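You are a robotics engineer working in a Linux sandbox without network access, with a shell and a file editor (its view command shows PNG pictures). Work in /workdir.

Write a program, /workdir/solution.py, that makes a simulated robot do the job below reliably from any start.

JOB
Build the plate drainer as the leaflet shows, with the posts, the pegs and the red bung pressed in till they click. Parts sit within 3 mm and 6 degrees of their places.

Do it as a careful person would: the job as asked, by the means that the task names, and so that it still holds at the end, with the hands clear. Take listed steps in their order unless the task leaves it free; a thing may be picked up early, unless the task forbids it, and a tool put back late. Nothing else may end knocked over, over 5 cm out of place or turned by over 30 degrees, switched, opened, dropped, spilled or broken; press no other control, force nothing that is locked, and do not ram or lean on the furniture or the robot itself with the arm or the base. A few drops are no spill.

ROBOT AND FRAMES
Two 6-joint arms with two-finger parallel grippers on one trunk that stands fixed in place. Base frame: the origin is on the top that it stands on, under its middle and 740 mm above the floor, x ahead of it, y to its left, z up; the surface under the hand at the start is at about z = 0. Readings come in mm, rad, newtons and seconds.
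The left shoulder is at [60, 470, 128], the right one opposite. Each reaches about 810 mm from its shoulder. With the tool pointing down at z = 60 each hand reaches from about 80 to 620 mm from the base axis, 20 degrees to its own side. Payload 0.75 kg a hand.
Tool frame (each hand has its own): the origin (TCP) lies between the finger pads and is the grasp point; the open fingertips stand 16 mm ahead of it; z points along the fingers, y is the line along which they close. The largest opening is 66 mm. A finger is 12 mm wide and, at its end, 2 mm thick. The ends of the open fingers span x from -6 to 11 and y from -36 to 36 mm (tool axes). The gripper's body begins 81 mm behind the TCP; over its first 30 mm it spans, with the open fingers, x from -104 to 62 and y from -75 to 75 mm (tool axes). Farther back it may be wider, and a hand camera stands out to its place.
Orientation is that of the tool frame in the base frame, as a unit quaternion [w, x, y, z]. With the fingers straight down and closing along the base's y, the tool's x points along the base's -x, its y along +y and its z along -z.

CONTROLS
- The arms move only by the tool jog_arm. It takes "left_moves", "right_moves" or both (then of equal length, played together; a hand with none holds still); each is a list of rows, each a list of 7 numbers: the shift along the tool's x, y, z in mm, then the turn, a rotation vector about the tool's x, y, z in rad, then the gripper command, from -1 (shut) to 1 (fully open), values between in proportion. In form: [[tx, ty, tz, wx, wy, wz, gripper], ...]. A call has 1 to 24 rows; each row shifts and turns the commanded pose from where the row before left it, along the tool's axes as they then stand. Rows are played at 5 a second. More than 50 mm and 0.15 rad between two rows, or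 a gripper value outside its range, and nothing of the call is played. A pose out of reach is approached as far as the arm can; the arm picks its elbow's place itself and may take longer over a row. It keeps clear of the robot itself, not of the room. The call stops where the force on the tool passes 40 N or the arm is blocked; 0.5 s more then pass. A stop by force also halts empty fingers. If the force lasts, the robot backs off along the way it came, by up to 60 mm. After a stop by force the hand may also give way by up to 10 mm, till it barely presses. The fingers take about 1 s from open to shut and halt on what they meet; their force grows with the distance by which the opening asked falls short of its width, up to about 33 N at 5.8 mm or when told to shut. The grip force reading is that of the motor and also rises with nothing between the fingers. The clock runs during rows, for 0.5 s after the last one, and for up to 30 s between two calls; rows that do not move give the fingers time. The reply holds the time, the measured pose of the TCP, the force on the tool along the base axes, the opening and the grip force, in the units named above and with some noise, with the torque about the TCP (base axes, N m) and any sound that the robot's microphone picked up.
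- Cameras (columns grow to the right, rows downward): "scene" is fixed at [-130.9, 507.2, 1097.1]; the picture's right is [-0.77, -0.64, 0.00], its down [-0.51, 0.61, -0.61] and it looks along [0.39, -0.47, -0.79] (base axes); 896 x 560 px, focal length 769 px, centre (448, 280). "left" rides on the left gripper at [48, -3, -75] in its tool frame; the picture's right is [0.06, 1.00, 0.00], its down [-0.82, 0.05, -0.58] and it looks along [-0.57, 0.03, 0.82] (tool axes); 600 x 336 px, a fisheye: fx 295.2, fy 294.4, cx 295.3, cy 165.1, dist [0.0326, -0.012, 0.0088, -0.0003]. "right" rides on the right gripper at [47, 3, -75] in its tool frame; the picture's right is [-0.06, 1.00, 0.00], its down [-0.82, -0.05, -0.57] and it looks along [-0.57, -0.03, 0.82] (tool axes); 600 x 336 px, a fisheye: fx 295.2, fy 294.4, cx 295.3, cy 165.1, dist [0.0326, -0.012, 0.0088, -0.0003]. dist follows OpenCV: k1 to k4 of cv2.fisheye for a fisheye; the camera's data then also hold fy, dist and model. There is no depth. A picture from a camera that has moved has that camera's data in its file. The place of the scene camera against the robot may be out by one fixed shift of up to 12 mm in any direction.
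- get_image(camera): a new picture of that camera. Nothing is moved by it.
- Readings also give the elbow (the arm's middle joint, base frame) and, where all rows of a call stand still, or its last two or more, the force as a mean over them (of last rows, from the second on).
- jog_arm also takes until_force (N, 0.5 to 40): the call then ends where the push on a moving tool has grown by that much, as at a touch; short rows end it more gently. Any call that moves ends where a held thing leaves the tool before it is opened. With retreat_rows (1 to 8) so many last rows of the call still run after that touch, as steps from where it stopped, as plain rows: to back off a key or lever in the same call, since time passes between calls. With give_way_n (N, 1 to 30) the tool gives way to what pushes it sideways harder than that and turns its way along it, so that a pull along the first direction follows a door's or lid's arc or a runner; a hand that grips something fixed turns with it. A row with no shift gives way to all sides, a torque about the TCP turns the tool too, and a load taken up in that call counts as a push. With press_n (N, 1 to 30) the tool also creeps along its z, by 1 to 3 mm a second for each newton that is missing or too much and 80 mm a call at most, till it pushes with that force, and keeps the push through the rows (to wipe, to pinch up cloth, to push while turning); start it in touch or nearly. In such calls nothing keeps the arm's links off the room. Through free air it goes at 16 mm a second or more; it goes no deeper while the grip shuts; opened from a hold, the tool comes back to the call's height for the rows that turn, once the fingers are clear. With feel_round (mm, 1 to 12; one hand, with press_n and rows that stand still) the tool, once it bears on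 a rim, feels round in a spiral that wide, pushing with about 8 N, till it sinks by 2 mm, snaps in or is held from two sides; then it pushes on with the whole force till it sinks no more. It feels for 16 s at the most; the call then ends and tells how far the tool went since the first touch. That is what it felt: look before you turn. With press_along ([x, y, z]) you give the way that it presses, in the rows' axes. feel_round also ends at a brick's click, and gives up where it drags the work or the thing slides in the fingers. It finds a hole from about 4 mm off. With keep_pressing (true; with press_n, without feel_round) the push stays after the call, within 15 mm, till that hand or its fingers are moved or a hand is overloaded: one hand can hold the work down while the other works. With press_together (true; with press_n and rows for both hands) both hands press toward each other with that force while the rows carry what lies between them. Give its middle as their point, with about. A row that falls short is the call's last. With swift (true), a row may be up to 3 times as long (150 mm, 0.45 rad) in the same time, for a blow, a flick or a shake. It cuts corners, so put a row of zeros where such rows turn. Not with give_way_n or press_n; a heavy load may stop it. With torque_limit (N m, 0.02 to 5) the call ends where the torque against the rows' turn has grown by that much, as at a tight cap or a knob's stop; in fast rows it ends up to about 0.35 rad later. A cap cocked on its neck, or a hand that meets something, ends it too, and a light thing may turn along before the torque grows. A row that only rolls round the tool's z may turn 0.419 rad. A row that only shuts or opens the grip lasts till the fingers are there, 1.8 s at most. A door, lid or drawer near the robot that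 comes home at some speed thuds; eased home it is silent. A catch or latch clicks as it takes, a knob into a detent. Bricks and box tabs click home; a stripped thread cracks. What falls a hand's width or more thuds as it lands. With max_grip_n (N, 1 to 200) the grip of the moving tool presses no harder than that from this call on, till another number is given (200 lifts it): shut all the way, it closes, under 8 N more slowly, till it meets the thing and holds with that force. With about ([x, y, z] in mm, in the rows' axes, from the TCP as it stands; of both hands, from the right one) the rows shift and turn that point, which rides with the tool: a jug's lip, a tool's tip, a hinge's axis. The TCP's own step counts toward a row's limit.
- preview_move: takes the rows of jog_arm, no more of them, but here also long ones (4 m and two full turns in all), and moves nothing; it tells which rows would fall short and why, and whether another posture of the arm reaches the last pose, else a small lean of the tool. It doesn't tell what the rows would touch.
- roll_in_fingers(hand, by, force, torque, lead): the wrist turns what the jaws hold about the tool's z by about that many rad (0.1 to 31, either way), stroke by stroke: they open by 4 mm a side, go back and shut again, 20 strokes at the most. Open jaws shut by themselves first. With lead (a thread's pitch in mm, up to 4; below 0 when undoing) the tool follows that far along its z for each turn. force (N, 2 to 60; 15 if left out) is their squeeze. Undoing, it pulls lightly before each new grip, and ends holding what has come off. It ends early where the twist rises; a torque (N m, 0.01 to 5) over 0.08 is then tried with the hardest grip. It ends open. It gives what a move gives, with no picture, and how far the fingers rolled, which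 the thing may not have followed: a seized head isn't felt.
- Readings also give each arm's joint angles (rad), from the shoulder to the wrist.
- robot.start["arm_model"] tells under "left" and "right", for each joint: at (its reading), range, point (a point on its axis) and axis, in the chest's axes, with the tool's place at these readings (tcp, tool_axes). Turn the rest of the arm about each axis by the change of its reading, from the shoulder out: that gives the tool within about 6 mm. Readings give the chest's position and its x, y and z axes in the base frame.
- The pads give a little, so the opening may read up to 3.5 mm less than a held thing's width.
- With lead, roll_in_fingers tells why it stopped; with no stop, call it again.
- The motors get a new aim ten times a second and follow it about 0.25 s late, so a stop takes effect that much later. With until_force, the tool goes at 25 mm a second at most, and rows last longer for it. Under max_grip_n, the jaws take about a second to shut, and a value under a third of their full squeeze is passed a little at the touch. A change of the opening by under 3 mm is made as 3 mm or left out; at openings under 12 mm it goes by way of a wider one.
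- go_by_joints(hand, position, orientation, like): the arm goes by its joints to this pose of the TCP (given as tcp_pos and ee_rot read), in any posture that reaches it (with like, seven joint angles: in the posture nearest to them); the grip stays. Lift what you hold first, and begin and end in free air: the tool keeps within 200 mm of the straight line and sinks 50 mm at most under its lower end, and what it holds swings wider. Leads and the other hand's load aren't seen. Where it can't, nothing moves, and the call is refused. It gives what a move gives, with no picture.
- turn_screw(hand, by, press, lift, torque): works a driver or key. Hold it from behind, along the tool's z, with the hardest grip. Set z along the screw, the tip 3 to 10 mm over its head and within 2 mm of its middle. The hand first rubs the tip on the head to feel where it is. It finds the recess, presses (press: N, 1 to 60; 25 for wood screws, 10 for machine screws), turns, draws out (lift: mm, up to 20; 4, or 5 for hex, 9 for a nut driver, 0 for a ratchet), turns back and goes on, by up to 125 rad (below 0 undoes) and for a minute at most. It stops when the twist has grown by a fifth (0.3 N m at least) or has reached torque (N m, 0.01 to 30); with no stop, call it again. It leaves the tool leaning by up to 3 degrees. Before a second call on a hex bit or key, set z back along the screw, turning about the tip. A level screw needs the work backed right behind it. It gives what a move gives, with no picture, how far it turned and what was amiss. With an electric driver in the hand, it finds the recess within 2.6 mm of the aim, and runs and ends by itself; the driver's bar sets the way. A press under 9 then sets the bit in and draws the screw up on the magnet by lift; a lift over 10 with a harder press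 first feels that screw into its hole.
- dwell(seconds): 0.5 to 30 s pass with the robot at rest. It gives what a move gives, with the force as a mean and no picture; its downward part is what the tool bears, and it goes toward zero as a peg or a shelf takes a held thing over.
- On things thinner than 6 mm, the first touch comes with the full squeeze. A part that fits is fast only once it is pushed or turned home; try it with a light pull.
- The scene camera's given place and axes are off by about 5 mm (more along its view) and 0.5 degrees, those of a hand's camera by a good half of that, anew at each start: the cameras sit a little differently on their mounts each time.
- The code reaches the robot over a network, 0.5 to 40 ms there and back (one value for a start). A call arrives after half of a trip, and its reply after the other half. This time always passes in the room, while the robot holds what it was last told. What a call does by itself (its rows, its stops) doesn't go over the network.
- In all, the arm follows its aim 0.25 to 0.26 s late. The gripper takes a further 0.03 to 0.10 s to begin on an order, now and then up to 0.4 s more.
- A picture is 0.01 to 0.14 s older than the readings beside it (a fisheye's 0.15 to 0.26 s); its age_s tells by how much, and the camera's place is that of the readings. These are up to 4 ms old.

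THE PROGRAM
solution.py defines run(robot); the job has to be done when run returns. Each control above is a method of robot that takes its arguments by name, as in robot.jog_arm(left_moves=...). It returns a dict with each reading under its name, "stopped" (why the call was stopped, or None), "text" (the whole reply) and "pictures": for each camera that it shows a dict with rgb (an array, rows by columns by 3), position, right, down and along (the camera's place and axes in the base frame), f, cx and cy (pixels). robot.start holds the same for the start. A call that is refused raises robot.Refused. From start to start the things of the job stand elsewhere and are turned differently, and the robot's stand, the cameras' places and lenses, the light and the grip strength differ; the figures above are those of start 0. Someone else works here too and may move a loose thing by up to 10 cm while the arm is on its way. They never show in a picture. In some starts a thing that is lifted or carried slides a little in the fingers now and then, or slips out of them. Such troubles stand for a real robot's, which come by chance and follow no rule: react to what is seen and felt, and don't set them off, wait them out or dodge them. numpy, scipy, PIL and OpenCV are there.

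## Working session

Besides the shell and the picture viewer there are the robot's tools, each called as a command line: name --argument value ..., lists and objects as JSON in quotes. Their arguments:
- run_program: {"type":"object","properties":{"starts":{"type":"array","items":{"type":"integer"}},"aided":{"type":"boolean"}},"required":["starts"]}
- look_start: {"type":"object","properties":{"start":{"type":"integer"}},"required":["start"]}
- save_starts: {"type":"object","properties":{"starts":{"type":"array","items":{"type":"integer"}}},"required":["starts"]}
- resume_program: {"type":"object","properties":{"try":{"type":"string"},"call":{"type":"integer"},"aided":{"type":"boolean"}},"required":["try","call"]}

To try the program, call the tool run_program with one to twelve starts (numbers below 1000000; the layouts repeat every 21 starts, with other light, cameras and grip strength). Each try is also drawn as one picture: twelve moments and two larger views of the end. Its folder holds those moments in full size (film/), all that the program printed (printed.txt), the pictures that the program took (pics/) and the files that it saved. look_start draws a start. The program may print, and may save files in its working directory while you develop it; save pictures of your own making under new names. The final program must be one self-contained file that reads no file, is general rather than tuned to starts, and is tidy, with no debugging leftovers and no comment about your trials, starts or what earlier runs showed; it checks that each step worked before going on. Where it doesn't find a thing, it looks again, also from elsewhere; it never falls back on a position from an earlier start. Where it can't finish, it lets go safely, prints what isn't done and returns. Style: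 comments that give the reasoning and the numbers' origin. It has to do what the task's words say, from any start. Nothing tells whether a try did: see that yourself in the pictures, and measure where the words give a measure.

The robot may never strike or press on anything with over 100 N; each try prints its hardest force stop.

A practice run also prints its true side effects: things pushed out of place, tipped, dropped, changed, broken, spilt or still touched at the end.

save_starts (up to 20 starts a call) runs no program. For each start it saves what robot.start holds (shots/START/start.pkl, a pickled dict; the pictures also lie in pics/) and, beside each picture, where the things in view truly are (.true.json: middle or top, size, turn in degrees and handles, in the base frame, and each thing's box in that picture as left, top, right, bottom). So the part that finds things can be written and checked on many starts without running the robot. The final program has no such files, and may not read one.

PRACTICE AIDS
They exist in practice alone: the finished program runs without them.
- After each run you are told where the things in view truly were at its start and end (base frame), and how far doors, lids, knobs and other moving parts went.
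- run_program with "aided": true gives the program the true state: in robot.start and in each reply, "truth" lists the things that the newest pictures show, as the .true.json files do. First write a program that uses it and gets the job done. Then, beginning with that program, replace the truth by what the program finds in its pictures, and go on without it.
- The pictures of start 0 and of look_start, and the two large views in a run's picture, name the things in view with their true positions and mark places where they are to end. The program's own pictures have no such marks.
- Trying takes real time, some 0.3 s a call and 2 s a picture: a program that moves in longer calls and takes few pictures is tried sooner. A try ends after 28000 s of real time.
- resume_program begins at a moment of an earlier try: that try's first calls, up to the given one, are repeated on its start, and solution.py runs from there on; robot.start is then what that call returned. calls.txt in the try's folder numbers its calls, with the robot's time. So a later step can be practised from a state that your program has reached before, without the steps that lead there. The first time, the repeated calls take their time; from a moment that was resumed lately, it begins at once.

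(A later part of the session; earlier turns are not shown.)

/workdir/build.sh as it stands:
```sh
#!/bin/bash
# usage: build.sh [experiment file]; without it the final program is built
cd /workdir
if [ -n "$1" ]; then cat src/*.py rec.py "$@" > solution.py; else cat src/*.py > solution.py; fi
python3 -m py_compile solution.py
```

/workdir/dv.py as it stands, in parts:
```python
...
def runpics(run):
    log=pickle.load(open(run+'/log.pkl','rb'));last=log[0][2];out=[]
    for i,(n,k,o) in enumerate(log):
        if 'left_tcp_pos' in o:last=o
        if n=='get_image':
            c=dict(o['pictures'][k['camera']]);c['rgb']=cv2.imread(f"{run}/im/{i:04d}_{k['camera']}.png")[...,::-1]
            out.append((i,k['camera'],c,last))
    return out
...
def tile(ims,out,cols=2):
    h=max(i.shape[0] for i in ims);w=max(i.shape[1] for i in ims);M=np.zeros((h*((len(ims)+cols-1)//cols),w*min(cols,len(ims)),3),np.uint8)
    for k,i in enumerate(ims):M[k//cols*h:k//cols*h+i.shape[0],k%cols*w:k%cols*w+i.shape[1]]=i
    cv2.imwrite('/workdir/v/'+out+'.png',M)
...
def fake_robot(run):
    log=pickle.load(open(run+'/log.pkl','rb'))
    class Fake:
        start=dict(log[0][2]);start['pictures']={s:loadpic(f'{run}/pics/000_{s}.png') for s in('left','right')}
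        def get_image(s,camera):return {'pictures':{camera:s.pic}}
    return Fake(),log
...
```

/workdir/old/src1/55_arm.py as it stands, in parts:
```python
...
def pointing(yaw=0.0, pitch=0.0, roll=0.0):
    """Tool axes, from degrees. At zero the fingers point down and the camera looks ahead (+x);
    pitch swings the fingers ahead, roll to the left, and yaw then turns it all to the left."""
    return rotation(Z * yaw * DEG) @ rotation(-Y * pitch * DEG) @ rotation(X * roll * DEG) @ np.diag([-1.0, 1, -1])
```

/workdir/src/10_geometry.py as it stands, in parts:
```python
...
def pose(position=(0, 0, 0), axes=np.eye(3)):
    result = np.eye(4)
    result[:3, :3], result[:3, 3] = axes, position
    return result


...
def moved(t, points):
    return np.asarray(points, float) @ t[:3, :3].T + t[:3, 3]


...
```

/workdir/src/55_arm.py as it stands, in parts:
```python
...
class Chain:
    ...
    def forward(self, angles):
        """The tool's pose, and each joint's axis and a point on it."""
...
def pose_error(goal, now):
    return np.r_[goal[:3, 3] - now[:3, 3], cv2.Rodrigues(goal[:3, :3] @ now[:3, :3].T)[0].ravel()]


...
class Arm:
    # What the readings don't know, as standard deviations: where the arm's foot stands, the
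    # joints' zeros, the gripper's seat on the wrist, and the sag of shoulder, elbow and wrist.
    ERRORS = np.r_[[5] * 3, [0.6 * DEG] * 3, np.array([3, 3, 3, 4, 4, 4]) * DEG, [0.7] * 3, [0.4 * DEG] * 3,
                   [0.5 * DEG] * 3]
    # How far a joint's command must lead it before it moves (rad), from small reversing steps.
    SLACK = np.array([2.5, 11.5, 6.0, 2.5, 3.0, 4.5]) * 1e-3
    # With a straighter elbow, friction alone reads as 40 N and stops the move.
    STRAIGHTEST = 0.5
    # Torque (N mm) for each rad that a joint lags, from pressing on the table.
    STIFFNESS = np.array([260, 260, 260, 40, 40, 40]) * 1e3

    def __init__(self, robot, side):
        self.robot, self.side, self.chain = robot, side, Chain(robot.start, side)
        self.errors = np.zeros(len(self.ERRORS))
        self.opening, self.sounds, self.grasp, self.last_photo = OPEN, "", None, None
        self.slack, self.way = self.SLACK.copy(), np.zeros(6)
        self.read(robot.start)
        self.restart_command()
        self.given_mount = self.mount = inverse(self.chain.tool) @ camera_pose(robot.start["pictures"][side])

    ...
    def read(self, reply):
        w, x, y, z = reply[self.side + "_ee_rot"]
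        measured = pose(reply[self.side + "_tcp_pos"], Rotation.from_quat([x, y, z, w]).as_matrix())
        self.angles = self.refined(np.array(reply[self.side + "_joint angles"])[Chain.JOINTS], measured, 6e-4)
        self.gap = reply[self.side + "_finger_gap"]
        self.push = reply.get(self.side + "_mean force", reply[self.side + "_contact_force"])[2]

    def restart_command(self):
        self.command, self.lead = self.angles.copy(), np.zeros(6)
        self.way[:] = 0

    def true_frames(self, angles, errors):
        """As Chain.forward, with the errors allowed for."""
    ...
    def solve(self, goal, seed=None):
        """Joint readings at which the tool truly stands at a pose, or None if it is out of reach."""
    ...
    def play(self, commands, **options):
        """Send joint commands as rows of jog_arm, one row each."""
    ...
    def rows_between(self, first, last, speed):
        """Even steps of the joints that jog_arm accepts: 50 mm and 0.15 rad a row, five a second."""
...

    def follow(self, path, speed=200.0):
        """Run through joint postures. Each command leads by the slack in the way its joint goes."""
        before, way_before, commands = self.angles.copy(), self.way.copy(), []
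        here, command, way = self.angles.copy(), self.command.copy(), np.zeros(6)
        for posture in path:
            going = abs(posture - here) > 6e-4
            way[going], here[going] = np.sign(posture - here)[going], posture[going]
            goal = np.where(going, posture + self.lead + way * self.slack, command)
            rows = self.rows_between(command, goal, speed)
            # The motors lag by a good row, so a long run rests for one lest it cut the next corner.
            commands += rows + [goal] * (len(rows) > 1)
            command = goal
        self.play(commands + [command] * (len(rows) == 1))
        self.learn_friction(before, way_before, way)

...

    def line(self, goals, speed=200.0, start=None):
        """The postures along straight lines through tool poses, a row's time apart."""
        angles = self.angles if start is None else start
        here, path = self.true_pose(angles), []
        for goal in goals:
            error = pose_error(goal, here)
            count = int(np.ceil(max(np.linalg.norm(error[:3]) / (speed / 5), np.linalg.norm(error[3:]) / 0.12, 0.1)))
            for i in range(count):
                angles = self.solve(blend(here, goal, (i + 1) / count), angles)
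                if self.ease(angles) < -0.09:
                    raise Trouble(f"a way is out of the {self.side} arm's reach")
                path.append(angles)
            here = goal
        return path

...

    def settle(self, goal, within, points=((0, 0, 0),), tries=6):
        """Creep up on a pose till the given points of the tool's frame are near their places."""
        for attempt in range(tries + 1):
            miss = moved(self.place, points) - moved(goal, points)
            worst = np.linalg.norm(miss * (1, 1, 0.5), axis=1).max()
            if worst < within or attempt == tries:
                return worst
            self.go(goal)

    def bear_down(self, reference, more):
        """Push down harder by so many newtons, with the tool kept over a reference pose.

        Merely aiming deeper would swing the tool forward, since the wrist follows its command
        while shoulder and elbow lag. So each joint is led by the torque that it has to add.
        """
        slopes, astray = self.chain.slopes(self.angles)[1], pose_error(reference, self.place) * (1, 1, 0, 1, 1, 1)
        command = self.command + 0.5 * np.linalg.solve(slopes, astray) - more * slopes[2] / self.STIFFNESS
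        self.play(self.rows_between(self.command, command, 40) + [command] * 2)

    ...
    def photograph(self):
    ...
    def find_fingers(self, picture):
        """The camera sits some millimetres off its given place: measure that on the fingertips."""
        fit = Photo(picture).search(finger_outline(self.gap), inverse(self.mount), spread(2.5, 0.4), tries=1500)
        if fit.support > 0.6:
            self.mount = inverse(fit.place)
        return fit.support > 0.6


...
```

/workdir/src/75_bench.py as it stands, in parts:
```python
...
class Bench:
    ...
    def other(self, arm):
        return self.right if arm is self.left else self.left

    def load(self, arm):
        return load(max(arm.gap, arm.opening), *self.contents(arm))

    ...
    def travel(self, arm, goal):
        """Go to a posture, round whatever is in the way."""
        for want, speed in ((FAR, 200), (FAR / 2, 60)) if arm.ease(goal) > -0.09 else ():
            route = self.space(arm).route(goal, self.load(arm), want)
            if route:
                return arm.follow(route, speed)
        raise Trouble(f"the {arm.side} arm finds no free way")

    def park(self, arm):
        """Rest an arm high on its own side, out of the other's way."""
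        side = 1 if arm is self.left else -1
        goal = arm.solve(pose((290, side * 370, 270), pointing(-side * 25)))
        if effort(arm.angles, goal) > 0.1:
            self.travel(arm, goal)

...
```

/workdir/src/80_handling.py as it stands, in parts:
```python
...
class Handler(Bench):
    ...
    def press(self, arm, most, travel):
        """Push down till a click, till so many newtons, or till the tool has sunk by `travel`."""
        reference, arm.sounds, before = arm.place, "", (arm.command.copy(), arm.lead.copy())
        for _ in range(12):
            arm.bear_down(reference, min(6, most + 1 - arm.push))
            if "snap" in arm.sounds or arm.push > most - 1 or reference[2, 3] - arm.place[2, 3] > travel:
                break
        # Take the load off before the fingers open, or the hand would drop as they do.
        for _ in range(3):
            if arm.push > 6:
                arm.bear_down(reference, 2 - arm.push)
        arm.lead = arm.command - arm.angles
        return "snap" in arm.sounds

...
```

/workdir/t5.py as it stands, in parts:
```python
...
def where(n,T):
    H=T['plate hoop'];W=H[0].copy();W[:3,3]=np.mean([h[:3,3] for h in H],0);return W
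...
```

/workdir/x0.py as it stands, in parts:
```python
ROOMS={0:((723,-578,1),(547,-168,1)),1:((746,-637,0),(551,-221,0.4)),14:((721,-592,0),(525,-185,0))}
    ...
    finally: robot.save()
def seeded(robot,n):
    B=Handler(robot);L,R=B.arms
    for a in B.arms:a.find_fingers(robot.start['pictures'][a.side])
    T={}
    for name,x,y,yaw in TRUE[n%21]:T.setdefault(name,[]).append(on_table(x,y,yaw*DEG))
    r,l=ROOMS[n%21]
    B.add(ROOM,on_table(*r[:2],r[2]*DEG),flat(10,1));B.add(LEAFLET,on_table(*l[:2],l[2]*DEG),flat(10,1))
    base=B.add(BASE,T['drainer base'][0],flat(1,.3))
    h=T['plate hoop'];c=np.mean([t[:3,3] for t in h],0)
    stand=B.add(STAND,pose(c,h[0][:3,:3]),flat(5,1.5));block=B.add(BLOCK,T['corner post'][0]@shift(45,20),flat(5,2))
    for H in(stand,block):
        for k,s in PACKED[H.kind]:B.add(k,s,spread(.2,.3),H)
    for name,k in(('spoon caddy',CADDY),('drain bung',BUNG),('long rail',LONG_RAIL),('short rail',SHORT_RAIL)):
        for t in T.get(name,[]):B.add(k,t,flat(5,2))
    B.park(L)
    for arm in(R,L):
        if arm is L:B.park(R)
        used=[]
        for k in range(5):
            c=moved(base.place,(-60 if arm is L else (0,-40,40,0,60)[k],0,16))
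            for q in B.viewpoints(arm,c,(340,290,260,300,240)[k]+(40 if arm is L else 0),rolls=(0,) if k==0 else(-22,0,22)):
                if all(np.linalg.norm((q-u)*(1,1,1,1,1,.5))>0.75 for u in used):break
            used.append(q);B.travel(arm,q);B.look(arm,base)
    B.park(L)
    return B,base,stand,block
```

View /workdir/v/a.png

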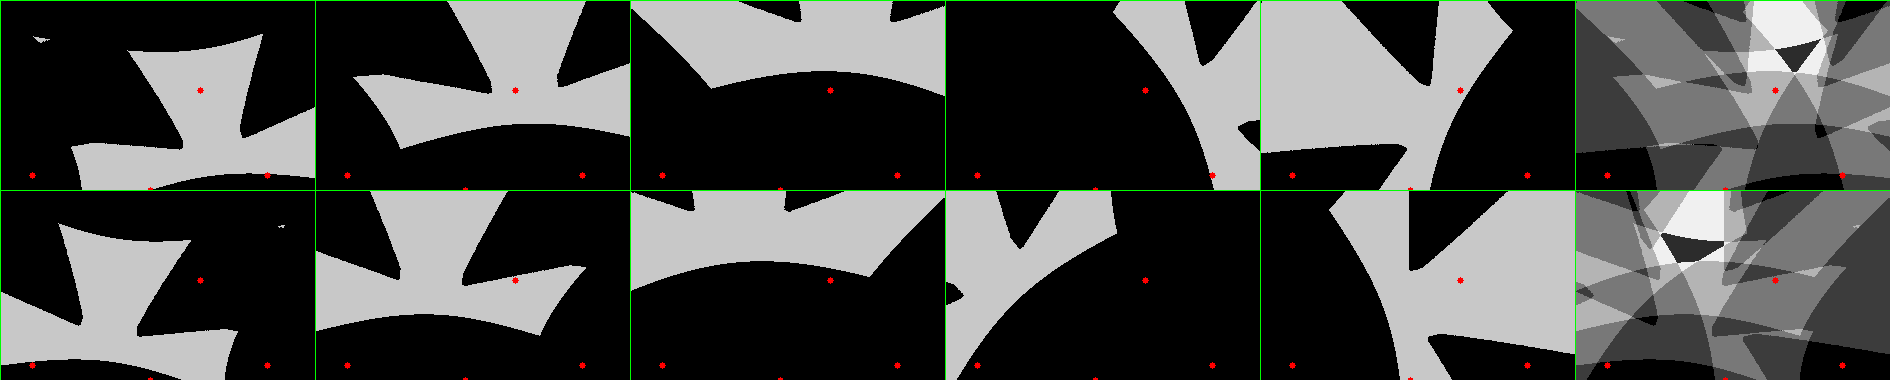

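```bash
cd /workdir && python3 - <<'E'
import re
p='src/55_arm.py';s=open(p).read()
s=s.replace('''    # How far a joint's command must lead it before it moves (rad), from small reversing steps.
    SLACK = np.array([2.5, 11.5, 6.0, 2.5, 3.0, 4.5]) * 1e-3
''','''    # How far a joint's command must lead it before it moves (rad), from small reversing steps.
    SLACK = np.array([1.8, 11.5, 5.5, 1.6, 2.5, 1.8]) * 1e-3
''')
s=s.replace('''        self.slack, self.way = self.SLACK.copy(), np.zeros(6)
        self.read(robot.start)
        self.restart_command()
''','''        self.read(robot.start)
        self.command, self.way = self.angles.copy(), np.zeros(6)
''')
s=s.replace('''    def restart_command(self):
        self.command, self.lead = self.angles.copy(), np.zeros(6)
        self.way[:] = 0

''','')
s=s.replace('''                self.restart_command()
                raise''','''                self.command, self.way = self.angles.copy(), np.zeros(6)
                raise''')
a=s.index('    def follow(self');b=s.index('    def line(self')
s=s[:a]+'''    def lag(self, angles, way):
        """How far the commands lead the joints, which came to a posture going up (1) or down (-1)."""
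        tool, _, points = self.chain.forward(angles)
        # The shoulder's friction and sag grow with how far out it holds the hand.
        lever = np.hypot(*(tool[:2, 3] - 100 * tool[:2, 2] - points[1, :2])) / 400
        lag = way * self.SLACK
        lag[1] = (lag[1] - 0.018) * lever + 0.012
        return lag

    def follow(self, path, speed=200.0):
        """Run through joint postures. Each command leads by the slack in the way its joint goes."""
        before, commands = self.angles.copy(), []
        here, command, way = self.angles.copy(), self.command.copy(), np.zeros(6)
        for posture in path:
            going = abs(posture - here) > 6e-4
            way[going], here[going] = np.sign(posture - here)[going], posture[going]
            goal = np.where(going, posture + self.lag(posture, way), command)
            rows = self.rows_between(command, goal, speed)
            # The motors lag by a good row, so a long run rests for one lest it cut the next corner.
            commands += rows + [goal] * (len(rows) > 1)
            command = goal
        self.play(commands + [command] * (len(rows) == 1))
        # Rows are only steps, so the true command is unknown: infer it from where the joints rest.
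        slid = (way != 0) & (abs(self.angles - before) > 1.5e-3)
        self.way[slid] = way[slid]
        in_band = np.clip(self.command, *(self.angles + self.lag(self.angles, np.full(6, w)) for w in (-1, 1)))
        inferred = np.where(slid, self.angles + self.lag(self.angles, self.way), in_band)
        # Stick and slip scatter the joints by about 4 mrad, and that much is not to be learnt from.
        self.command = inferred + np.clip(0.4 * (self.command - inferred), -0.003, 0.003)

'''+s[b:]
a=s.index('    def settle(self');b=s.index('    def bear_down')
s=s[:a]+'''    def creep(self, goal, points):
        """A small step to a pose that puts the given points of the tool's frame first, tilt last."""
        place, slopes = self.place, self.chain.slopes(self.angles + self.errors[6:12])[1]
        weights, levers = np.array([3.0, 3.0, 1.2]), moved(place, points) - place[:3, 3]
        rows = [weights[:, None] * (slopes[:3] + np.cross(slopes[3:].T, lever).T) for lever in levers]
        rows = np.vstack(rows + [80 * slopes[3:]])
        wanted = np.r_[(weights * (moved(goal, points) - moved(place, points))).ravel(), 80 * pose_error(goal, place)[3:]]
        damping = np.full(6, 20.0)
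        step = np.linalg.solve(rows.T @ rows + np.diag(damping ** 2), rows.T @ wanted)
        # The shoulder jumps by some 8 mrad when it turns back, so it is not asked for less.
        if step[1] * self.way[1] < 0 and abs(step[1]) < 0.008:
            damping[1] = 1e5
            step = np.linalg.solve(rows.T @ rows + np.diag(damping ** 2), rows.T @ wanted)
        self.follow([self.angles + step], 50)

'''+s[b:]
open(p,'w').write(s)
p='src/80_handling.py';s=open(p).read()
s=s.replace("        arm.lead = arm.command - arm.angles\n","")
s=s.replace("reference, arm.sounds, before = arm.place, \"\", (arm.command.copy(), arm.lead.copy())","reference, arm.sounds = arm.place, \"\"")
open(p,'w').write(s)
E
cat > x2.py <<'E'
POSES={'right':[((200,-240,290),(10,-22)),((270,-240,310),(5,-3)),((330,-250,340),(0,13)),((360,-250,350),(-10,30)),((290,-330,320),(-75,5)),((250,-130,300),(70,0))],
   'left':[((200,160,270),(-10,-20)),((260,150,290),(-5,-2)),((320,150,320),(0,14)),((350,150,340),(8,30)),((290,260,310),(60,8)),((260,100,300),(-75,5))]}
def go(robot,n):
    B=Handler(robot);L,R=B.arms
    for a in B.arms:a.find_fingers(robot.start['pictures'][a.side])
    for a in(R,L):
        B.park(B.other(a))
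        for p,o in POSES[a.side]:B.travel(a,a.solve(pose(p,pointing(*o))));a.photograph()
    ROOMS[n%21]=((715,-555,0),(515,-175,0))
    B,base,stand,block=seeded(robot,n,B)
    pickle.dump({a.side:(a.errors,a.mount) for a in B.arms},open('cal.pkl','wb'))
E
python3 - <<'E'
s=open('/workdir/x0.py').read()
s=s.replace('''def seeded(robot,n):
    B=Handler(robot);L,R=B.arms
    for a in B.arms:a.find_fingers(robot.start['pictures'][a.side])
''','''def seeded(robot,n,B=None):
    if B is None:
        B=Handler(robot)
        for a in B.arms:a.find_fingers(robot.start['pictures'][a.side])
    L,R=B.arms
''')
open('/workdir/x0.py','w').write(s)
E
./build.sh xt.py x0.py x2.py && time python3 fake.py 22 && tail -5 /tmp/f_start22/trace.txt
```

```text
real time 12 from 14:01:27
   [40] l base n=963 s=0.00 [0. 0. 0.] [ 0. -0.  0.] REJECTED
   [42] l base n=981 s=0.00 [0. 0. 0.] [ 0. -0.  0.] REJECTED
   [44] l base n=941 s=0.00 [ 0. -0. -0.] [0. 0. 0.] REJECTED
   [46] l base n=882 s=0.00 [0. 0. 0.] [-0. -0.  0.] REJECTED
   [48] l base n=943 s=0.00 [0. 0. 0.] [-0.  0.  0.] REJECTED
real	0m12.374s
user	0m12.052s
sys	0m0.500s
```

run_program --starts '[22,25,27,30,31,32,35,36,37,39]'

```text
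start 22: the program ran to its end; ended at 69 s after 49 calls; force stops 0; side effects: none; picture: runs/012_start22/film.png
truly, at the start (base frame, mm): drainer base middle [404.0, -223.0, 16.0], turned -90.0 degrees; plate hoop middle [401.0, 131.0, 52.0], turned -110.0 degrees; plate hoop middle [391.0, 103.0, 52.0], turned -110.0 degrees; plate hoop middle [381.0, 75.0, 52.0], turned -110.0 degrees; plate hoop middle [370.0, 47.0, 52.0], turned -110.0 degrees; plate hoop middle [360.0, 19.0, 52.0], turned -110.0 degrees; plate hoop middle [350.0, -10.0, 52.0], turned -110.0 degrees; spoon caddy middle [451.0, -516.0, 43.0], turned -106.0 degrees; caddy divider middle [411.0, 160.0, 81.0], turned -20.0 degrees; long rail middle [135.0, -191.0, 5.0], turned 56.0 degrees; short rail middle [248.0, 49.0, 5.0], turned -95.0 degrees; long rail middle [316.0, -603.0, 5.0], turned -9.0 degrees; short rail middle [500.0, 77.0, 5.0], turned -88.0 degrees; drain bung middle [575.0, 170.0, 13.0], turned -70.0 degrees; corner post middle [206.0, -451.0, 60.0], turned -57.0 degrees; corner post middle [230.0, -489.0, 60.0], turned -57.0 degrees
truly, at the end (base frame, mm): drainer base middle [404.0, -223.0, 16.0], turned -90.0 degrees; plate hoop middle [401.0, 131.0, 52.0], turned -110.0 degrees; plate hoop middle [391.0, 103.0, 52.0], turned -110.0 degrees; plate hoop middle [381.0, 75.0, 52.0], turned -110.0 degrees; plate hoop middle [370.0, 47.0, 52.0], turned -110.0 degrees; plate hoop middle [360.0, 19.0, 52.0], turned -110.0 degrees; plate hoop middle [350.0, -10.0, 52.0], turned -110.0 degrees; spoon caddy middle [451.0, -516.0, 43.0], turned -106.0 degrees; caddy divider middle [411.0, 160.0, 81.0], turned -20.0 degrees; long rail middle [135.0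, -191.0, 5.0], turned 56.0 degrees; short rail middle [248.0, 49.0, 5.0], turned -95.0 degrees; long rail middle [316.0, -603.0, 5.0], turned -9.0 degrees; short rail middle [500.0, 77.0, 5.0], turned -88.0 degrees; drain bung middle [575.0, 170.0, 13.0], turned -70.0 degrees; corner post middle [206.0, -451.0, 60.0], turned -57.0 degrees; corner post middle [230.0, -489.0, 60.0], turned -57.0 degrees
real time 100 from 14:02:43

start 25: the program ran to its end; ended at 66 s after 49 calls; force stops 0; side effects: none; picture: runs/012_start25/film.png
truly, at the start (base frame, mm): drainer base middle [409.0, -158.0, 16.0], turned -93.0 degrees; plate hoop middle [289.0, 186.0, 52.0], turned -82.0 degrees; plate hoop middle [293.0, 156.0, 52.0], turned -82.0 degrees; plate hoop middle [297.0, 126.0, 52.0], turned -82.0 degrees; plate hoop middle [301.0, 97.0, 52.0], turned -82.0 degrees; plate hoop middle [305.0, 67.0, 52.0], turned -82.0 degrees; plate hoop middle [309.0, 37.0, 52.0], turned -82.0 degrees; spoon caddy middle [429.0, -413.0, 43.0], turned -14.0 degrees; caddy divider middle [285.0, 216.0, 81.0], turned 8.0 degrees; long rail middle [161.0, -245.0, 5.0], turned -103.0 degrees; short rail middle [446.0, 134.0, 5.0], turned -91.0 degrees; long rail middle [366.0, -535.0, 5.0], turned -2.0 degrees; short rail middle [631.0, 123.0, 5.0], turned 28.0 degrees; drain bung middle [162.0, 39.0, 13.0], turned 54.0 degrees; corner post middle [281.0, -358.0, 60.0], turned -91.0 degrees; corner post middle [280.0, -403.0, 60.0], turned -91.0 degrees
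truly, at the end (base frame, mm): drainer base middle [409.0, -158.0, 16.0], turned -93.0 degrees; plate hoop middle [289.0, 186.0, 52.0], turned -82.0 degrees; plate hoop middle [293.0, 156.0, 52.0], turned -82.0 degrees; plate hoop middle [297.0, 126.0, 52.0], turned -82.0 degrees; plate hoop middle [301.0, 97.0, 52.0], turned -82.0 degrees; plate hoop middle [305.0, 67.0, 52.0], turned -82.0 degrees; plate hoop middle [309.0, 37.0, 52.0], turned -82.0 degrees; spoon caddy middle [429.0, -413.0, 43.0], turned -14.0 degrees; caddy divider middle [285.0, 216.0, 81.0], turned 8.0 degrees; long rail middle [161.0, -245.0, 5.0], turned -103.0 degrees; short rail middle [446.0, 134.0, 5.0], turned -91.0 degrees; long rail middle [366.0, -535.0, 5.0], turned -2.0 degrees; short rail middle [631.0, 123.0, 5.0], turned 28.0 degrees; drain bung middle [162.0, 39.0, 13.0], turned 54.0 degrees; corner post middle [281.0, -358.0, 60.0], turned -91.0 degrees; corner post middle [280.0, -403.0, 60.0], turned -91.0 degrees
real time 93 from 14:02:41

start 27: the program ran to its end; ended at 69 s after 49 calls; force stops 0; side effects: none; picture: runs/012_start27/film.png
truly, at the start (base frame, mm): drainer base middle [399.0, -177.0, 16.0], turned -88.0 degrees; plate hoop middle [344.0, 174.0, 52.0], turned -66.0 degrees; plate hoop middle [356.0, 146.0, 52.0], turned -66.0 degrees; plate hoop middle [368.0, 119.0, 52.0], turned -66.0 degrees; plate hoop middle [380.0, 91.0, 52.0], turned -66.0 degrees; plate hoop middle [392.0, 64.0, 52.0], turned -66.0 degrees; plate hoop middle [405.0, 36.0, 52.0], turned -66.0 degrees; spoon caddy middle [567.0, -481.0, 43.0], turned 74.0 degrees; caddy divider middle [332.0, 201.0, 81.0], turned 24.0 degrees; long rail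 middle [233.0, -36.0, 5.0], turned -87.0 degrees; short rail middle [98.0, 222.0, 5.0], turned -19.0 degrees; long rail middle [130.0, -221.0, 5.0], turned 103.0 degrees; short rail middle [608.0, 153.0, 5.0], turned 118.0 degrees; drain bung middle [156.0, 37.0, 13.0], turned 52.0 degrees; corner post middle [213.0, -304.0, 60.0], turned -91.0 degrees; corner post middle [212.0, -349.0, 60.0], turned -91.0 degrees
truly, at the end (base frame, mm): drainer base middle [399.0, -177.0, 16.0], turned -88.0 degrees; plate hoop middle [344.0, 174.0, 52.0], turned -66.0 degrees; plate hoop middle [356.0, 146.0, 52.0], turned -66.0 degrees; plate hoop middle [368.0, 119.0, 52.0], turned -66.0 degrees; plate hoop middle [380.0, 91.0, 52.0], turned -66.0 degrees; plate hoop middle [392.0, 64.0, 52.0], turned -66.0 degrees; plate hoop middle [405.0, 36.0, 52.0], turned -66.0 degrees; spoon caddy middle [567.0, -481.0, 43.0], turned 74.0 degrees; caddy divider middle [332.0, 201.0, 81.0], turned 24.0 degrees; long rail middle [233.0, -36.0, 5.0], turned -87.0 degrees; short rail middle [98.0, 222.0, 5.0], turned -19.0 degrees; long rail middle [130.0, -221.0, 5.0], turned 103.0 degrees; short rail middle [608.0, 153.0, 5.0], turned 118.0 degrees; drain bung middle [156.0, 37.0, 13.0], turned 52.0 degrees; corner post middle [213.0, -304.0, 60.0], turned -91.0 degrees; corner post middle [212.0, -349.0, 60.0], turned -91.0 degrees
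real time 101 from 14:02:19

start 30: the program ran to its end; ended at 65 s after 49 calls; force stops 0; side effects: none; picture: runs/012_start30/film.png
truly, at the start (base frame, mm): drainer base middle [399.0, -172.0, 16.0], turned -97.0 degrees; plate hoop middle [324.0, 186.0, 52.0], turned -106.0 degrees; plate hoop middle [315.0, 158.0, 52.0], turned -106.0 degrees; plate hoop middle [307.0, 129.0, 52.0], turned -106.0 degrees; plate hoop middle [298.0, 100.0, 52.0], turned -106.0 degrees; plate hoop middle [290.0, 71.0, 52.0], turned -106.0 degrees; plate hoop middle [282.0, 42.0, 52.0], turned -106.0 degrees; spoon caddy middle [550.0, -492.0, 43.0], turned 77.0 degrees; caddy divider middle [332.0, 215.0, 81.0], turned -16.0 degrees; long rail middle [146.0, -11.0, 5.0], turned -81.0 degrees; short rail middle [427.0, 168.0, 5.0], turned -95.0 degrees; long rail middle [229.0, -230.0, 5.0], turned -90.0 degrees; short rail middle [600.0, 150.0, 5.0], turned 68.0 degrees; drain bung middle [235.0, 333.0, 13.0], turned -41.0 degrees; corner post middle [291.0, -433.0, 60.0], turned -82.0 degrees; corner post middle [297.0, -477.0, 60.0], turned -82.0 degrees
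truly, at the end (base frame, mm): drainer base middle [399.0, -172.0, 16.0], turned -97.0 degrees; plate hoop middle [324.0, 186.0, 52.0], turned -106.0 degrees; plate hoop middle [315.0, 158.0, 52.0], turned -106.0 degrees; plate hoop middle [307.0, 129.0, 52.0], turned -106.0 degrees; plate hoop middle [298.0, 100.0, 52.0], turned -106.0 degrees; plate hoop middle [290.0, 71.0, 52.0], turned -106.0 degrees; plate hoop middle [282.0, 42.0, 52.0], turned -106.0 degrees; spoon caddy middle [550.0, -492.0, 43.0], turned 77.0 degrees; caddy divider middle [332.0, 215.0, 81.0], turned -16.0 degrees; long rail middle [146.0, -11.0, 5.0], turned -81.0 degrees; short rail middle [427.0, 168.0, 5.0], turned -95.0 degrees; long rail middle [229.0, -230.0, 5.0], turned -90.0 degrees; short rail middle [600.0, 150.0, 5.0], turned 68.0 degrees; drain bung middle [235.0, 333.0, 13.0], turned -41.0 degrees; corner post middle [291.0, -433.0, 60.0], turned -82.0 degrees; corner post middle [297.0, -477.0, 60.0], turned -82.0 degrees
real time 94 from 14:02:44

start 31: the program ran to its end; ended at 70 s after 49 calls; force stops 0; side effects: none; picture: runs/012_start31/film.png
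truly, at the start (base frame, mm): drainer base middle [378.0, -185.0, 16.0], turned -92.0 degrees; plate hoop middle [284.0, 157.0, 52.0], turned -89.0 degrees; plate hoop middle [285.0, 127.0, 52.0], turned -89.0 degrees; plate hoop middle [285.0, 97.0, 52.0], turned -89.0 degrees; plate hoop middle [286.0, 67.0, 52.0], turned -89.0 degrees; plate hoop middle [286.0, 37.0, 52.0], turned -89.0 degrees; plate hoop middle [286.0, 7.0, 52.0], turned -89.0 degrees; spoon caddy middle [505.0, -480.0, 43.0], turned -145.0 degrees; caddy divider middle [284.0, 187.0, 81.0], turned 1.0 degrees; long rail middle [99.0, 36.0, 5.0], turned -82.0 degrees; short rail middle [556.0, 183.0, 5.0], turned -174.0 degrees; long rail middle [122.0, -261.0, 5.0], turned -39.0 degrees; short rail middle [514.0, -82.0, 5.0], turned 91.0 degrees; drain bung middle [573.0, 237.0, 13.0], turned 173.0 degrees; corner post middle [328.0, -385.0, 60.0], turned -93.0 degrees; corner post middle [325.0, -430.0, 60.0], turned -93.0 degrees
truly, at the end (base frame, mm): drainer base middle [378.0, -185.0, 16.0], turned -92.0 degrees; plate hoop middle [284.0, 157.0, 52.0], turned -89.0 degrees; plate hoop middle [285.0, 127.0, 52.0], turned -89.0 degrees; plate hoop middle [285.0, 97.0, 52.0], turned -89.0 degrees; plate hoop middle [286.0, 67.0, 52.0], turned -89.0 degrees; plate hoop middle [286.0, 37.0, 52.0], turned -89.0 degrees; plate hoop middle [286.0, 7.0, 52.0], turned -89.0 degrees; spoon caddy middle [505.0, -480.0, 43.0], turned -145.0 degrees; caddy divider middle [284.0, 187.0, 81.0], turned 1.0 degrees; long rail middle [99.0, 36.0, 5.0], turned -82.0 degrees; short rail middle [556.0, 183.0, 5.0], turned -174.0 degrees; long rail middle [122.0, -261.0, 5.0], turned -39.0 degrees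; short rail middle [514.0, -82.0, 5.0], turned 91.0 degrees; drain bung middle [573.0, 237.0, 13.0], turned 173.0 degrees; corner post middle [328.0, -385.0, 60.0], turned -93.0 degrees; corner post middle [325.0, -430.0, 60.0], turned -93.0 degrees
real time 90 from 14:03:06

start 32: the program ran to its end; ended at 70 s after 49 calls; force stops 0; side effects: none; picture: runs/012_start32/film.png
truly, at the start (base frame, mm): drainer base middle [386.0, -181.0, 16.0], turned -89.0 degrees; plate hoop middle [225.0, 185.0, 52.0], turned -75.0 degrees; plate hoop middle [232.0, 156.0, 52.0], turned -75.0 degrees; plate hoop middle [240.0, 127.0, 52.0], turned -75.0 degrees; plate hoop middle [247.0, 98.0, 52.0], turned -75.0 degrees; plate hoop middle [255.0, 69.0, 52.0], turned -75.0 degrees; plate hoop middle [262.0, 40.0, 52.0], turned -75.0 degrees; spoon caddy middle [504.0, -498.0, 43.0], turned -41.0 degrees; caddy divider middle [217.0, 214.0, 81.0], turned 15.0 degrees; long rail middle [122.0, -205.0, 5.0], turned 66.0 degrees; short rail middle [146.0, 294.0, 5.0], turned 12.0 degrees; long rail middle [247.0, -337.0, 5.0], turned -89.0 degrees; short rail middle [455.0, 180.0, 5.0], turned 75.0 degrees; drain bung middle [369.0, 52.0, 13.0], turned -137.0 degrees; corner post middle [307.0, -433.0, 60.0], turned -85.0 degrees; corner post middle [311.0, -478.0, 60.0], turned -85.0 degrees
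truly, at the end (base frame, mm): drainer base middle [386.0, -181.0, 16.0], turned -89.0 degrees; plate hoop middle [225.0, 185.0, 52.0], turned -75.0 degrees; plate hoop middle [232.0, 156.0, 52.0], turned -75.0 degrees; plate hoop middle [240.0, 127.0, 52.0], turned -75.0 degrees; plate hoop middle [247.0, 98.0, 52.0], turned -75.0 degrees; plate hoop middle [255.0, 69.0, 52.0], turned -75.0 degrees; plate hoop middle [262.0, 40.0, 52.0], turned -75.0 degrees; spoon caddy middle [504.0, -498.0, 43.0], turned -41.0 degrees; caddy divider middle [217.0, 214.0, 81.0], turned 15.0 degrees; long rail middle [122.0, -205.0, 5.0], turned 66.0 degrees; short rail middle [146.0, 294.0, 5.0], turned 12.0 degrees; long rail middle [247.0, -337.0, 5.0], turned -89.0 degrees; short rail middle [455.0, 180.0, 5.0], turned 75.0 degrees; drain bung middle [369.0, 52.0, 13.0], turned -137.0 degrees; corner post middle [307.0, -433.0, 60.0], turned -85.0 degrees; corner post middle [311.0, -478.0, 60.0], turned -85.0 degrees
real time 88 from 14:03:07

start 35: the program ran to its end; ended at 70 s after 49 calls; force stops 0; side effects: none; picture: runs/012_start35/film.png
truly, at the start (base frame, mm): drainer base middle [419.0, -181.0, 16.0], turned -92.0 degrees; plate hoop middle [333.0, 195.0, 52.0], turned -89.0 degrees; plate hoop middle [334.0, 165.0, 52.0], turned -89.0 degrees; plate hoop middle [334.0, 135.0, 52.0], turned -89.0 degrees; plate hoop middle [335.0, 105.0, 52.0], turned -89.0 degrees; plate hoop middle [336.0, 75.0, 52.0], turned -89.0 degrees; plate hoop middle [336.0, 45.0, 52.0], turned -89.0 degrees; spoon caddy middle [509.0, -481.0, 43.0], turned -71.0 degrees; caddy divider middle [332.0, 225.0, 81.0], turned 1.0 degrees; long rail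 middle [166.0, -92.0, 5.0], turned -114.0 degrees; short rail middle [455.0, 87.0, 5.0], turned -90.0 degrees; long rail middle [181.0, -388.0, 5.0], turned -89.0 degrees; short rail middle [540.0, 151.0, 5.0], turned -112.0 degrees; drain bung middle [147.0, 142.0, 13.0], turned 5.0 degrees; corner post middle [366.0, -428.0, 60.0], turned -127.0 degrees; corner post middle [339.0, -464.0, 60.0], turned -127.0 degrees
truly, at the end (base frame, mm): drainer base middle [419.0, -181.0, 16.0], turned -92.0 degrees; plate hoop middle [333.0, 195.0, 52.0], turned -89.0 degrees; plate hoop middle [334.0, 165.0, 52.0], turned -89.0 degrees; plate hoop middle [334.0, 135.0, 52.0], turned -89.0 degrees; plate hoop middle [335.0, 105.0, 52.0], turned -89.0 degrees; plate hoop middle [336.0, 75.0, 52.0], turned -89.0 degrees; plate hoop middle [336.0, 45.0, 52.0], turned -89.0 degrees; spoon caddy middle [509.0, -481.0, 43.0], turned -71.0 degrees; caddy divider middle [332.0, 225.0, 81.0], turned 1.0 degrees; long rail middle [166.0, -92.0, 5.0], turned -114.0 degrees; short rail middle [455.0, 87.0, 5.0], turned -90.0 degrees; long rail middle [181.0, -388.0, 5.0], turned -89.0 degrees; short rail middle [540.0, 151.0, 5.0], turned -112.0 degrees; drain bung middle [147.0, 142.0, 13.0], turned 5.0 degrees; corner post middle [366.0, -428.0, 60.0], turned -127.0 degrees; corner post middle [339.0, -464.0, 60.0], turned -127.0 degrees
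real time 98 from 14:02:43

start 36: the program ran to its end; ended at 65 s after 49 calls; force stops 0; side effects: none; picture: runs/012_start36/film.png
truly, at the start (base frame, mm): drainer base middle [413.0, -154.0, 16.0], turned -89.0 degrees; plate hoop middle [261.0, 210.0, 52.0], turned -82.0 degrees; plate hoop middle [265.0, 180.0, 52.0], turned -82.0 degrees; plate hoop middle [269.0, 150.0, 52.0], turned -82.0 degrees; plate hoop middle [274.0, 121.0, 52.0], turned -82.0 degrees; plate hoop middle [278.0, 91.0, 52.0], turned -82.0 degrees; plate hoop middle [282.0, 61.0, 52.0], turned -82.0 degrees; spoon caddy middle [320.0, -539.0, 43.0], turned -100.0 degrees; caddy divider middle [257.0, 239.0, 81.0], turned 8.0 degrees; long rail middle [112.0, 180.0, 5.0], turned -67.0 degrees; short rail middle [492.0, 145.0, 5.0], turned 91.0 degrees; long rail middle [191.0, -329.0, 5.0], turned 83.0 degrees; short rail middle [619.0, 168.0, 5.0], turned 93.0 degrees; drain bung middle [395.0, 144.0, 13.0], turned 163.0 degrees; corner post middle [372.0, -348.0, 60.0], turned -87.0 degrees; corner post middle [374.0, -393.0, 60.0], turned -87.0 degrees
truly, at the end (base frame, mm): drainer base middle [413.0, -154.0, 16.0], turned -89.0 degrees; plate hoop middle [261.0, 210.0, 52.0], turned -82.0 degrees; plate hoop middle [265.0, 180.0, 52.0], turned -82.0 degrees; plate hoop middle [269.0, 150.0, 52.0], turned -82.0 degrees; plate hoop middle [274.0, 121.0, 52.0], turned -82.0 degrees; plate hoop middle [278.0, 91.0, 52.0], turned -82.0 degrees; plate hoop middle [282.0, 61.0, 52.0], turned -82.0 degrees; spoon caddy middle [320.0, -539.0, 43.0], turned -100.0 degrees; caddy divider middle [257.0, 239.0, 81.0], turned 8.0 degrees; long rail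 middle [112.0, 180.0, 5.0], turned -67.0 degrees; short rail middle [492.0, 145.0, 5.0], turned 91.0 degrees; long rail middle [191.0, -329.0, 5.0], turned 83.0 degrees; short rail middle [619.0, 168.0, 5.0], turned 93.0 degrees; drain bung middle [395.0, 144.0, 13.0], turned 163.0 degrees; corner post middle [372.0, -348.0, 60.0], turned -87.0 degrees; corner post middle [374.0, -393.0, 60.0], turned -87.0 degrees
real time 100 from 14:02:21

start 37: the program ran to its end; ended at 69 s after 49 calls; force stops 0; side effects: none; picture: runs/012_start37/film.png
truly, at the start (base frame, mm): drainer base middle [393.0, -195.0, 16.0], turned -93.0 degrees; plate hoop middle [356.0, 181.0, 52.0], turned -92.0 degrees; plate hoop middle [355.0, 151.0, 52.0], turned -92.0 degrees; plate hoop middle [353.0, 121.0, 52.0], turned -92.0 degrees; plate hoop middle [352.0, 91.0, 52.0], turned -92.0 degrees; plate hoop middle [351.0, 61.0, 52.0], turned -92.0 degrees; plate hoop middle [350.0, 31.0, 52.0], turned -92.0 degrees; spoon caddy middle [531.0, -538.0, 43.0], turned -114.0 degrees; caddy divider middle [357.0, 211.0, 81.0], turned -2.0 degrees; long rail middle [199.0, -5.0, 5.0], turned -84.0 degrees; short rail middle [448.0, 236.0, 5.0], turned 94.0 degrees; long rail middle [121.0, -195.0, 5.0], turned 100.0 degrees; short rail middle [629.0, 145.0, 5.0], turned 39.0 degrees; drain bung middle [234.0, 179.0, 13.0], turned 42.0 degrees; corner post middle [303.0, -429.0, 60.0], turned -89.0 degrees; corner post middle [304.0, -474.0, 60.0], turned -89.0 degrees
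truly, at the end (base frame, mm): drainer base middle [393.0, -195.0, 16.0], turned -93.0 degrees; plate hoop middle [356.0, 181.0, 52.0], turned -92.0 degrees; plate hoop middle [355.0, 151.0, 52.0], turned -92.0 degrees; plate hoop middle [353.0, 121.0, 52.0], turned -92.0 degrees; plate hoop middle [352.0, 91.0, 52.0], turned -92.0 degrees; plate hoop middle [351.0, 61.0, 52.0], turned -92.0 degrees; plate hoop middle [350.0, 31.0, 52.0], turned -92.0 degrees; spoon caddy middle [531.0, -538.0, 43.0], turned -114.0 degrees; caddy divider middle [357.0, 211.0, 81.0], turned -2.0 degrees; long rail middle [199.0, -5.0, 5.0], turned -84.0 degrees; short rail middle [448.0, 236.0, 5.0], turned 94.0 degrees; long rail middle [121.0, -195.0, 5.0], turned 100.0 degrees; short rail middle [629.0, 145.0, 5.0], turned 39.0 degrees; drain bung middle [234.0, 179.0, 13.0], turned 42.0 degrees; corner post middle [303.0, -429.0, 60.0], turned -89.0 degrees; corner post middle [304.0, -474.0, 60.0], turned -89.0 degrees
real time 98 from 14:02:19

start 39: the program ran to its end; ended at 74 s after 49 calls; force stops 0; side effects: none; picture: runs/012_start39/film.png
truly, at the start (base frame, mm): drainer base middle [387.0, -252.0, 16.0], turned -89.0 degrees; plate hoop middle [317.0, 111.0, 52.0], turned -90.0 degrees; plate hoop middle [317.0, 81.0, 52.0], turned -90.0 degrees; plate hoop middle [317.0, 51.0, 52.0], turned -90.0 degrees; plate hoop middle [317.0, 21.0, 52.0], turned -90.0 degrees; plate hoop middle [316.0, -9.0, 52.0], turned -90.0 degrees; plate hoop middle [316.0, -39.0, 52.0], turned -90.0 degrees; spoon caddy middle [393.0, -543.0, 43.0], turned -15.0 degrees; caddy divider middle [318.0, 141.0, 81.0], turned 0.0 degrees; long rail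 middle [212.0, -164.0, 5.0], turned -83.0 degrees; short rail middle [436.0, 66.0, 5.0], turned -106.0 degrees; long rail middle [76.0, -253.0, 5.0], turned 124.0 degrees; short rail middle [531.0, 92.0, 5.0], turned 111.0 degrees; drain bung middle [201.0, 108.0, 13.0], turned -51.0 degrees; corner post middle [207.0, -502.0, 60.0], turned -53.0 degrees; corner post middle [234.0, -538.0, 60.0], turned -53.0 degrees
truly, at the end (base frame, mm): drainer base middle [387.0, -252.0, 16.0], turned -89.0 degrees; plate hoop middle [317.0, 111.0, 52.0], turned -90.0 degrees; plate hoop middle [317.0, 81.0, 52.0], turned -90.0 degrees; plate hoop middle [317.0, 51.0, 52.0], turned -90.0 degrees; plate hoop middle [317.0, 21.0, 52.0], turned -90.0 degrees; plate hoop middle [316.0, -9.0, 52.0], turned -90.0 degrees; plate hoop middle [316.0, -39.0, 52.0], turned -90.0 degrees; spoon caddy middle [393.0, -543.0, 43.0], turned -15.0 degrees; caddy divider middle [318.0, 141.0, 81.0], turned 0.0 degrees; long rail middle [212.0, -164.0, 5.0], turned -83.0 degrees; short rail middle [436.0, 66.0, 5.0], turned -106.0 degrees; long rail middle [76.0, -253.0, 5.0], turned 124.0 degrees; short rail middle [531.0, 92.0, 5.0], turned 111.0 degrees; drain bung middle [201.0, 108.0, 13.0], turned -51.0 degrees; corner post middle [207.0, -502.0, 60.0], turned -53.0 degrees; corner post middle [234.0, -538.0, 60.0], turned -53.0 degrees
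real time 103 from 14:02:20
```

```bash
cd /workdir && cat >> dv.py <<'E'
def survey_set(run,cal=True):
    """HandPhotos of a run, with the arms as calibrated at its end."""
    rob,log=fake_robot(run);A={s:Arm(rob,s) for s in('left','right')};C=pickle.load(open(run+'/cal.pkl','rb'));P={}
    for s,a in A.items():
        a.mount=C[s][1]
        if cal:a.errors=C[s][0]
    for i,cam,c,o in runpics(run):
        for a in A.values():a.read(o)
        rob.pic=c;P[i]=A[cam].photograph();P[i].number=i;P[i].reply=o;P[i].cam=P[i].camera
    return rob,A,P
def bgr(p,w=600,g=1):
    im=cv2.resize((255*(np.clip(p.rgb,0,255)/255)**g).astype(np.uint8)[...,::-1],None,fx=w/600,fy=w/600,interpolation=cv2.INTER_AREA if w<600 else cv2.INTER_CUBIC).copy();cv2.putText(im,f'{p.number}',(3,14),0,.5,(0,255,255));return im
E
grep -c REJECTED runs/012*/trace.txt; python3 - <<'E'
from dv import *
rob,A,P=survey_set('runs/012_start31')
tile([bgr(p) for p in list(P.values())[:12]],'a',3)
E
```

```text
runs/012_start22/trace.txt:0
runs/012_start25/trace.txt:0
runs/012_start27/trace.txt:0
runs/012_start30/trace.txt:0
runs/012_start31/trace.txt:0
runs/012_start32/trace.txt:0
runs/012_start35/trace.txt:0
runs/012_start36/trace.txt:0
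runs/012_start37/trace.txt:0
runs/012_start39/trace.txt:0
```

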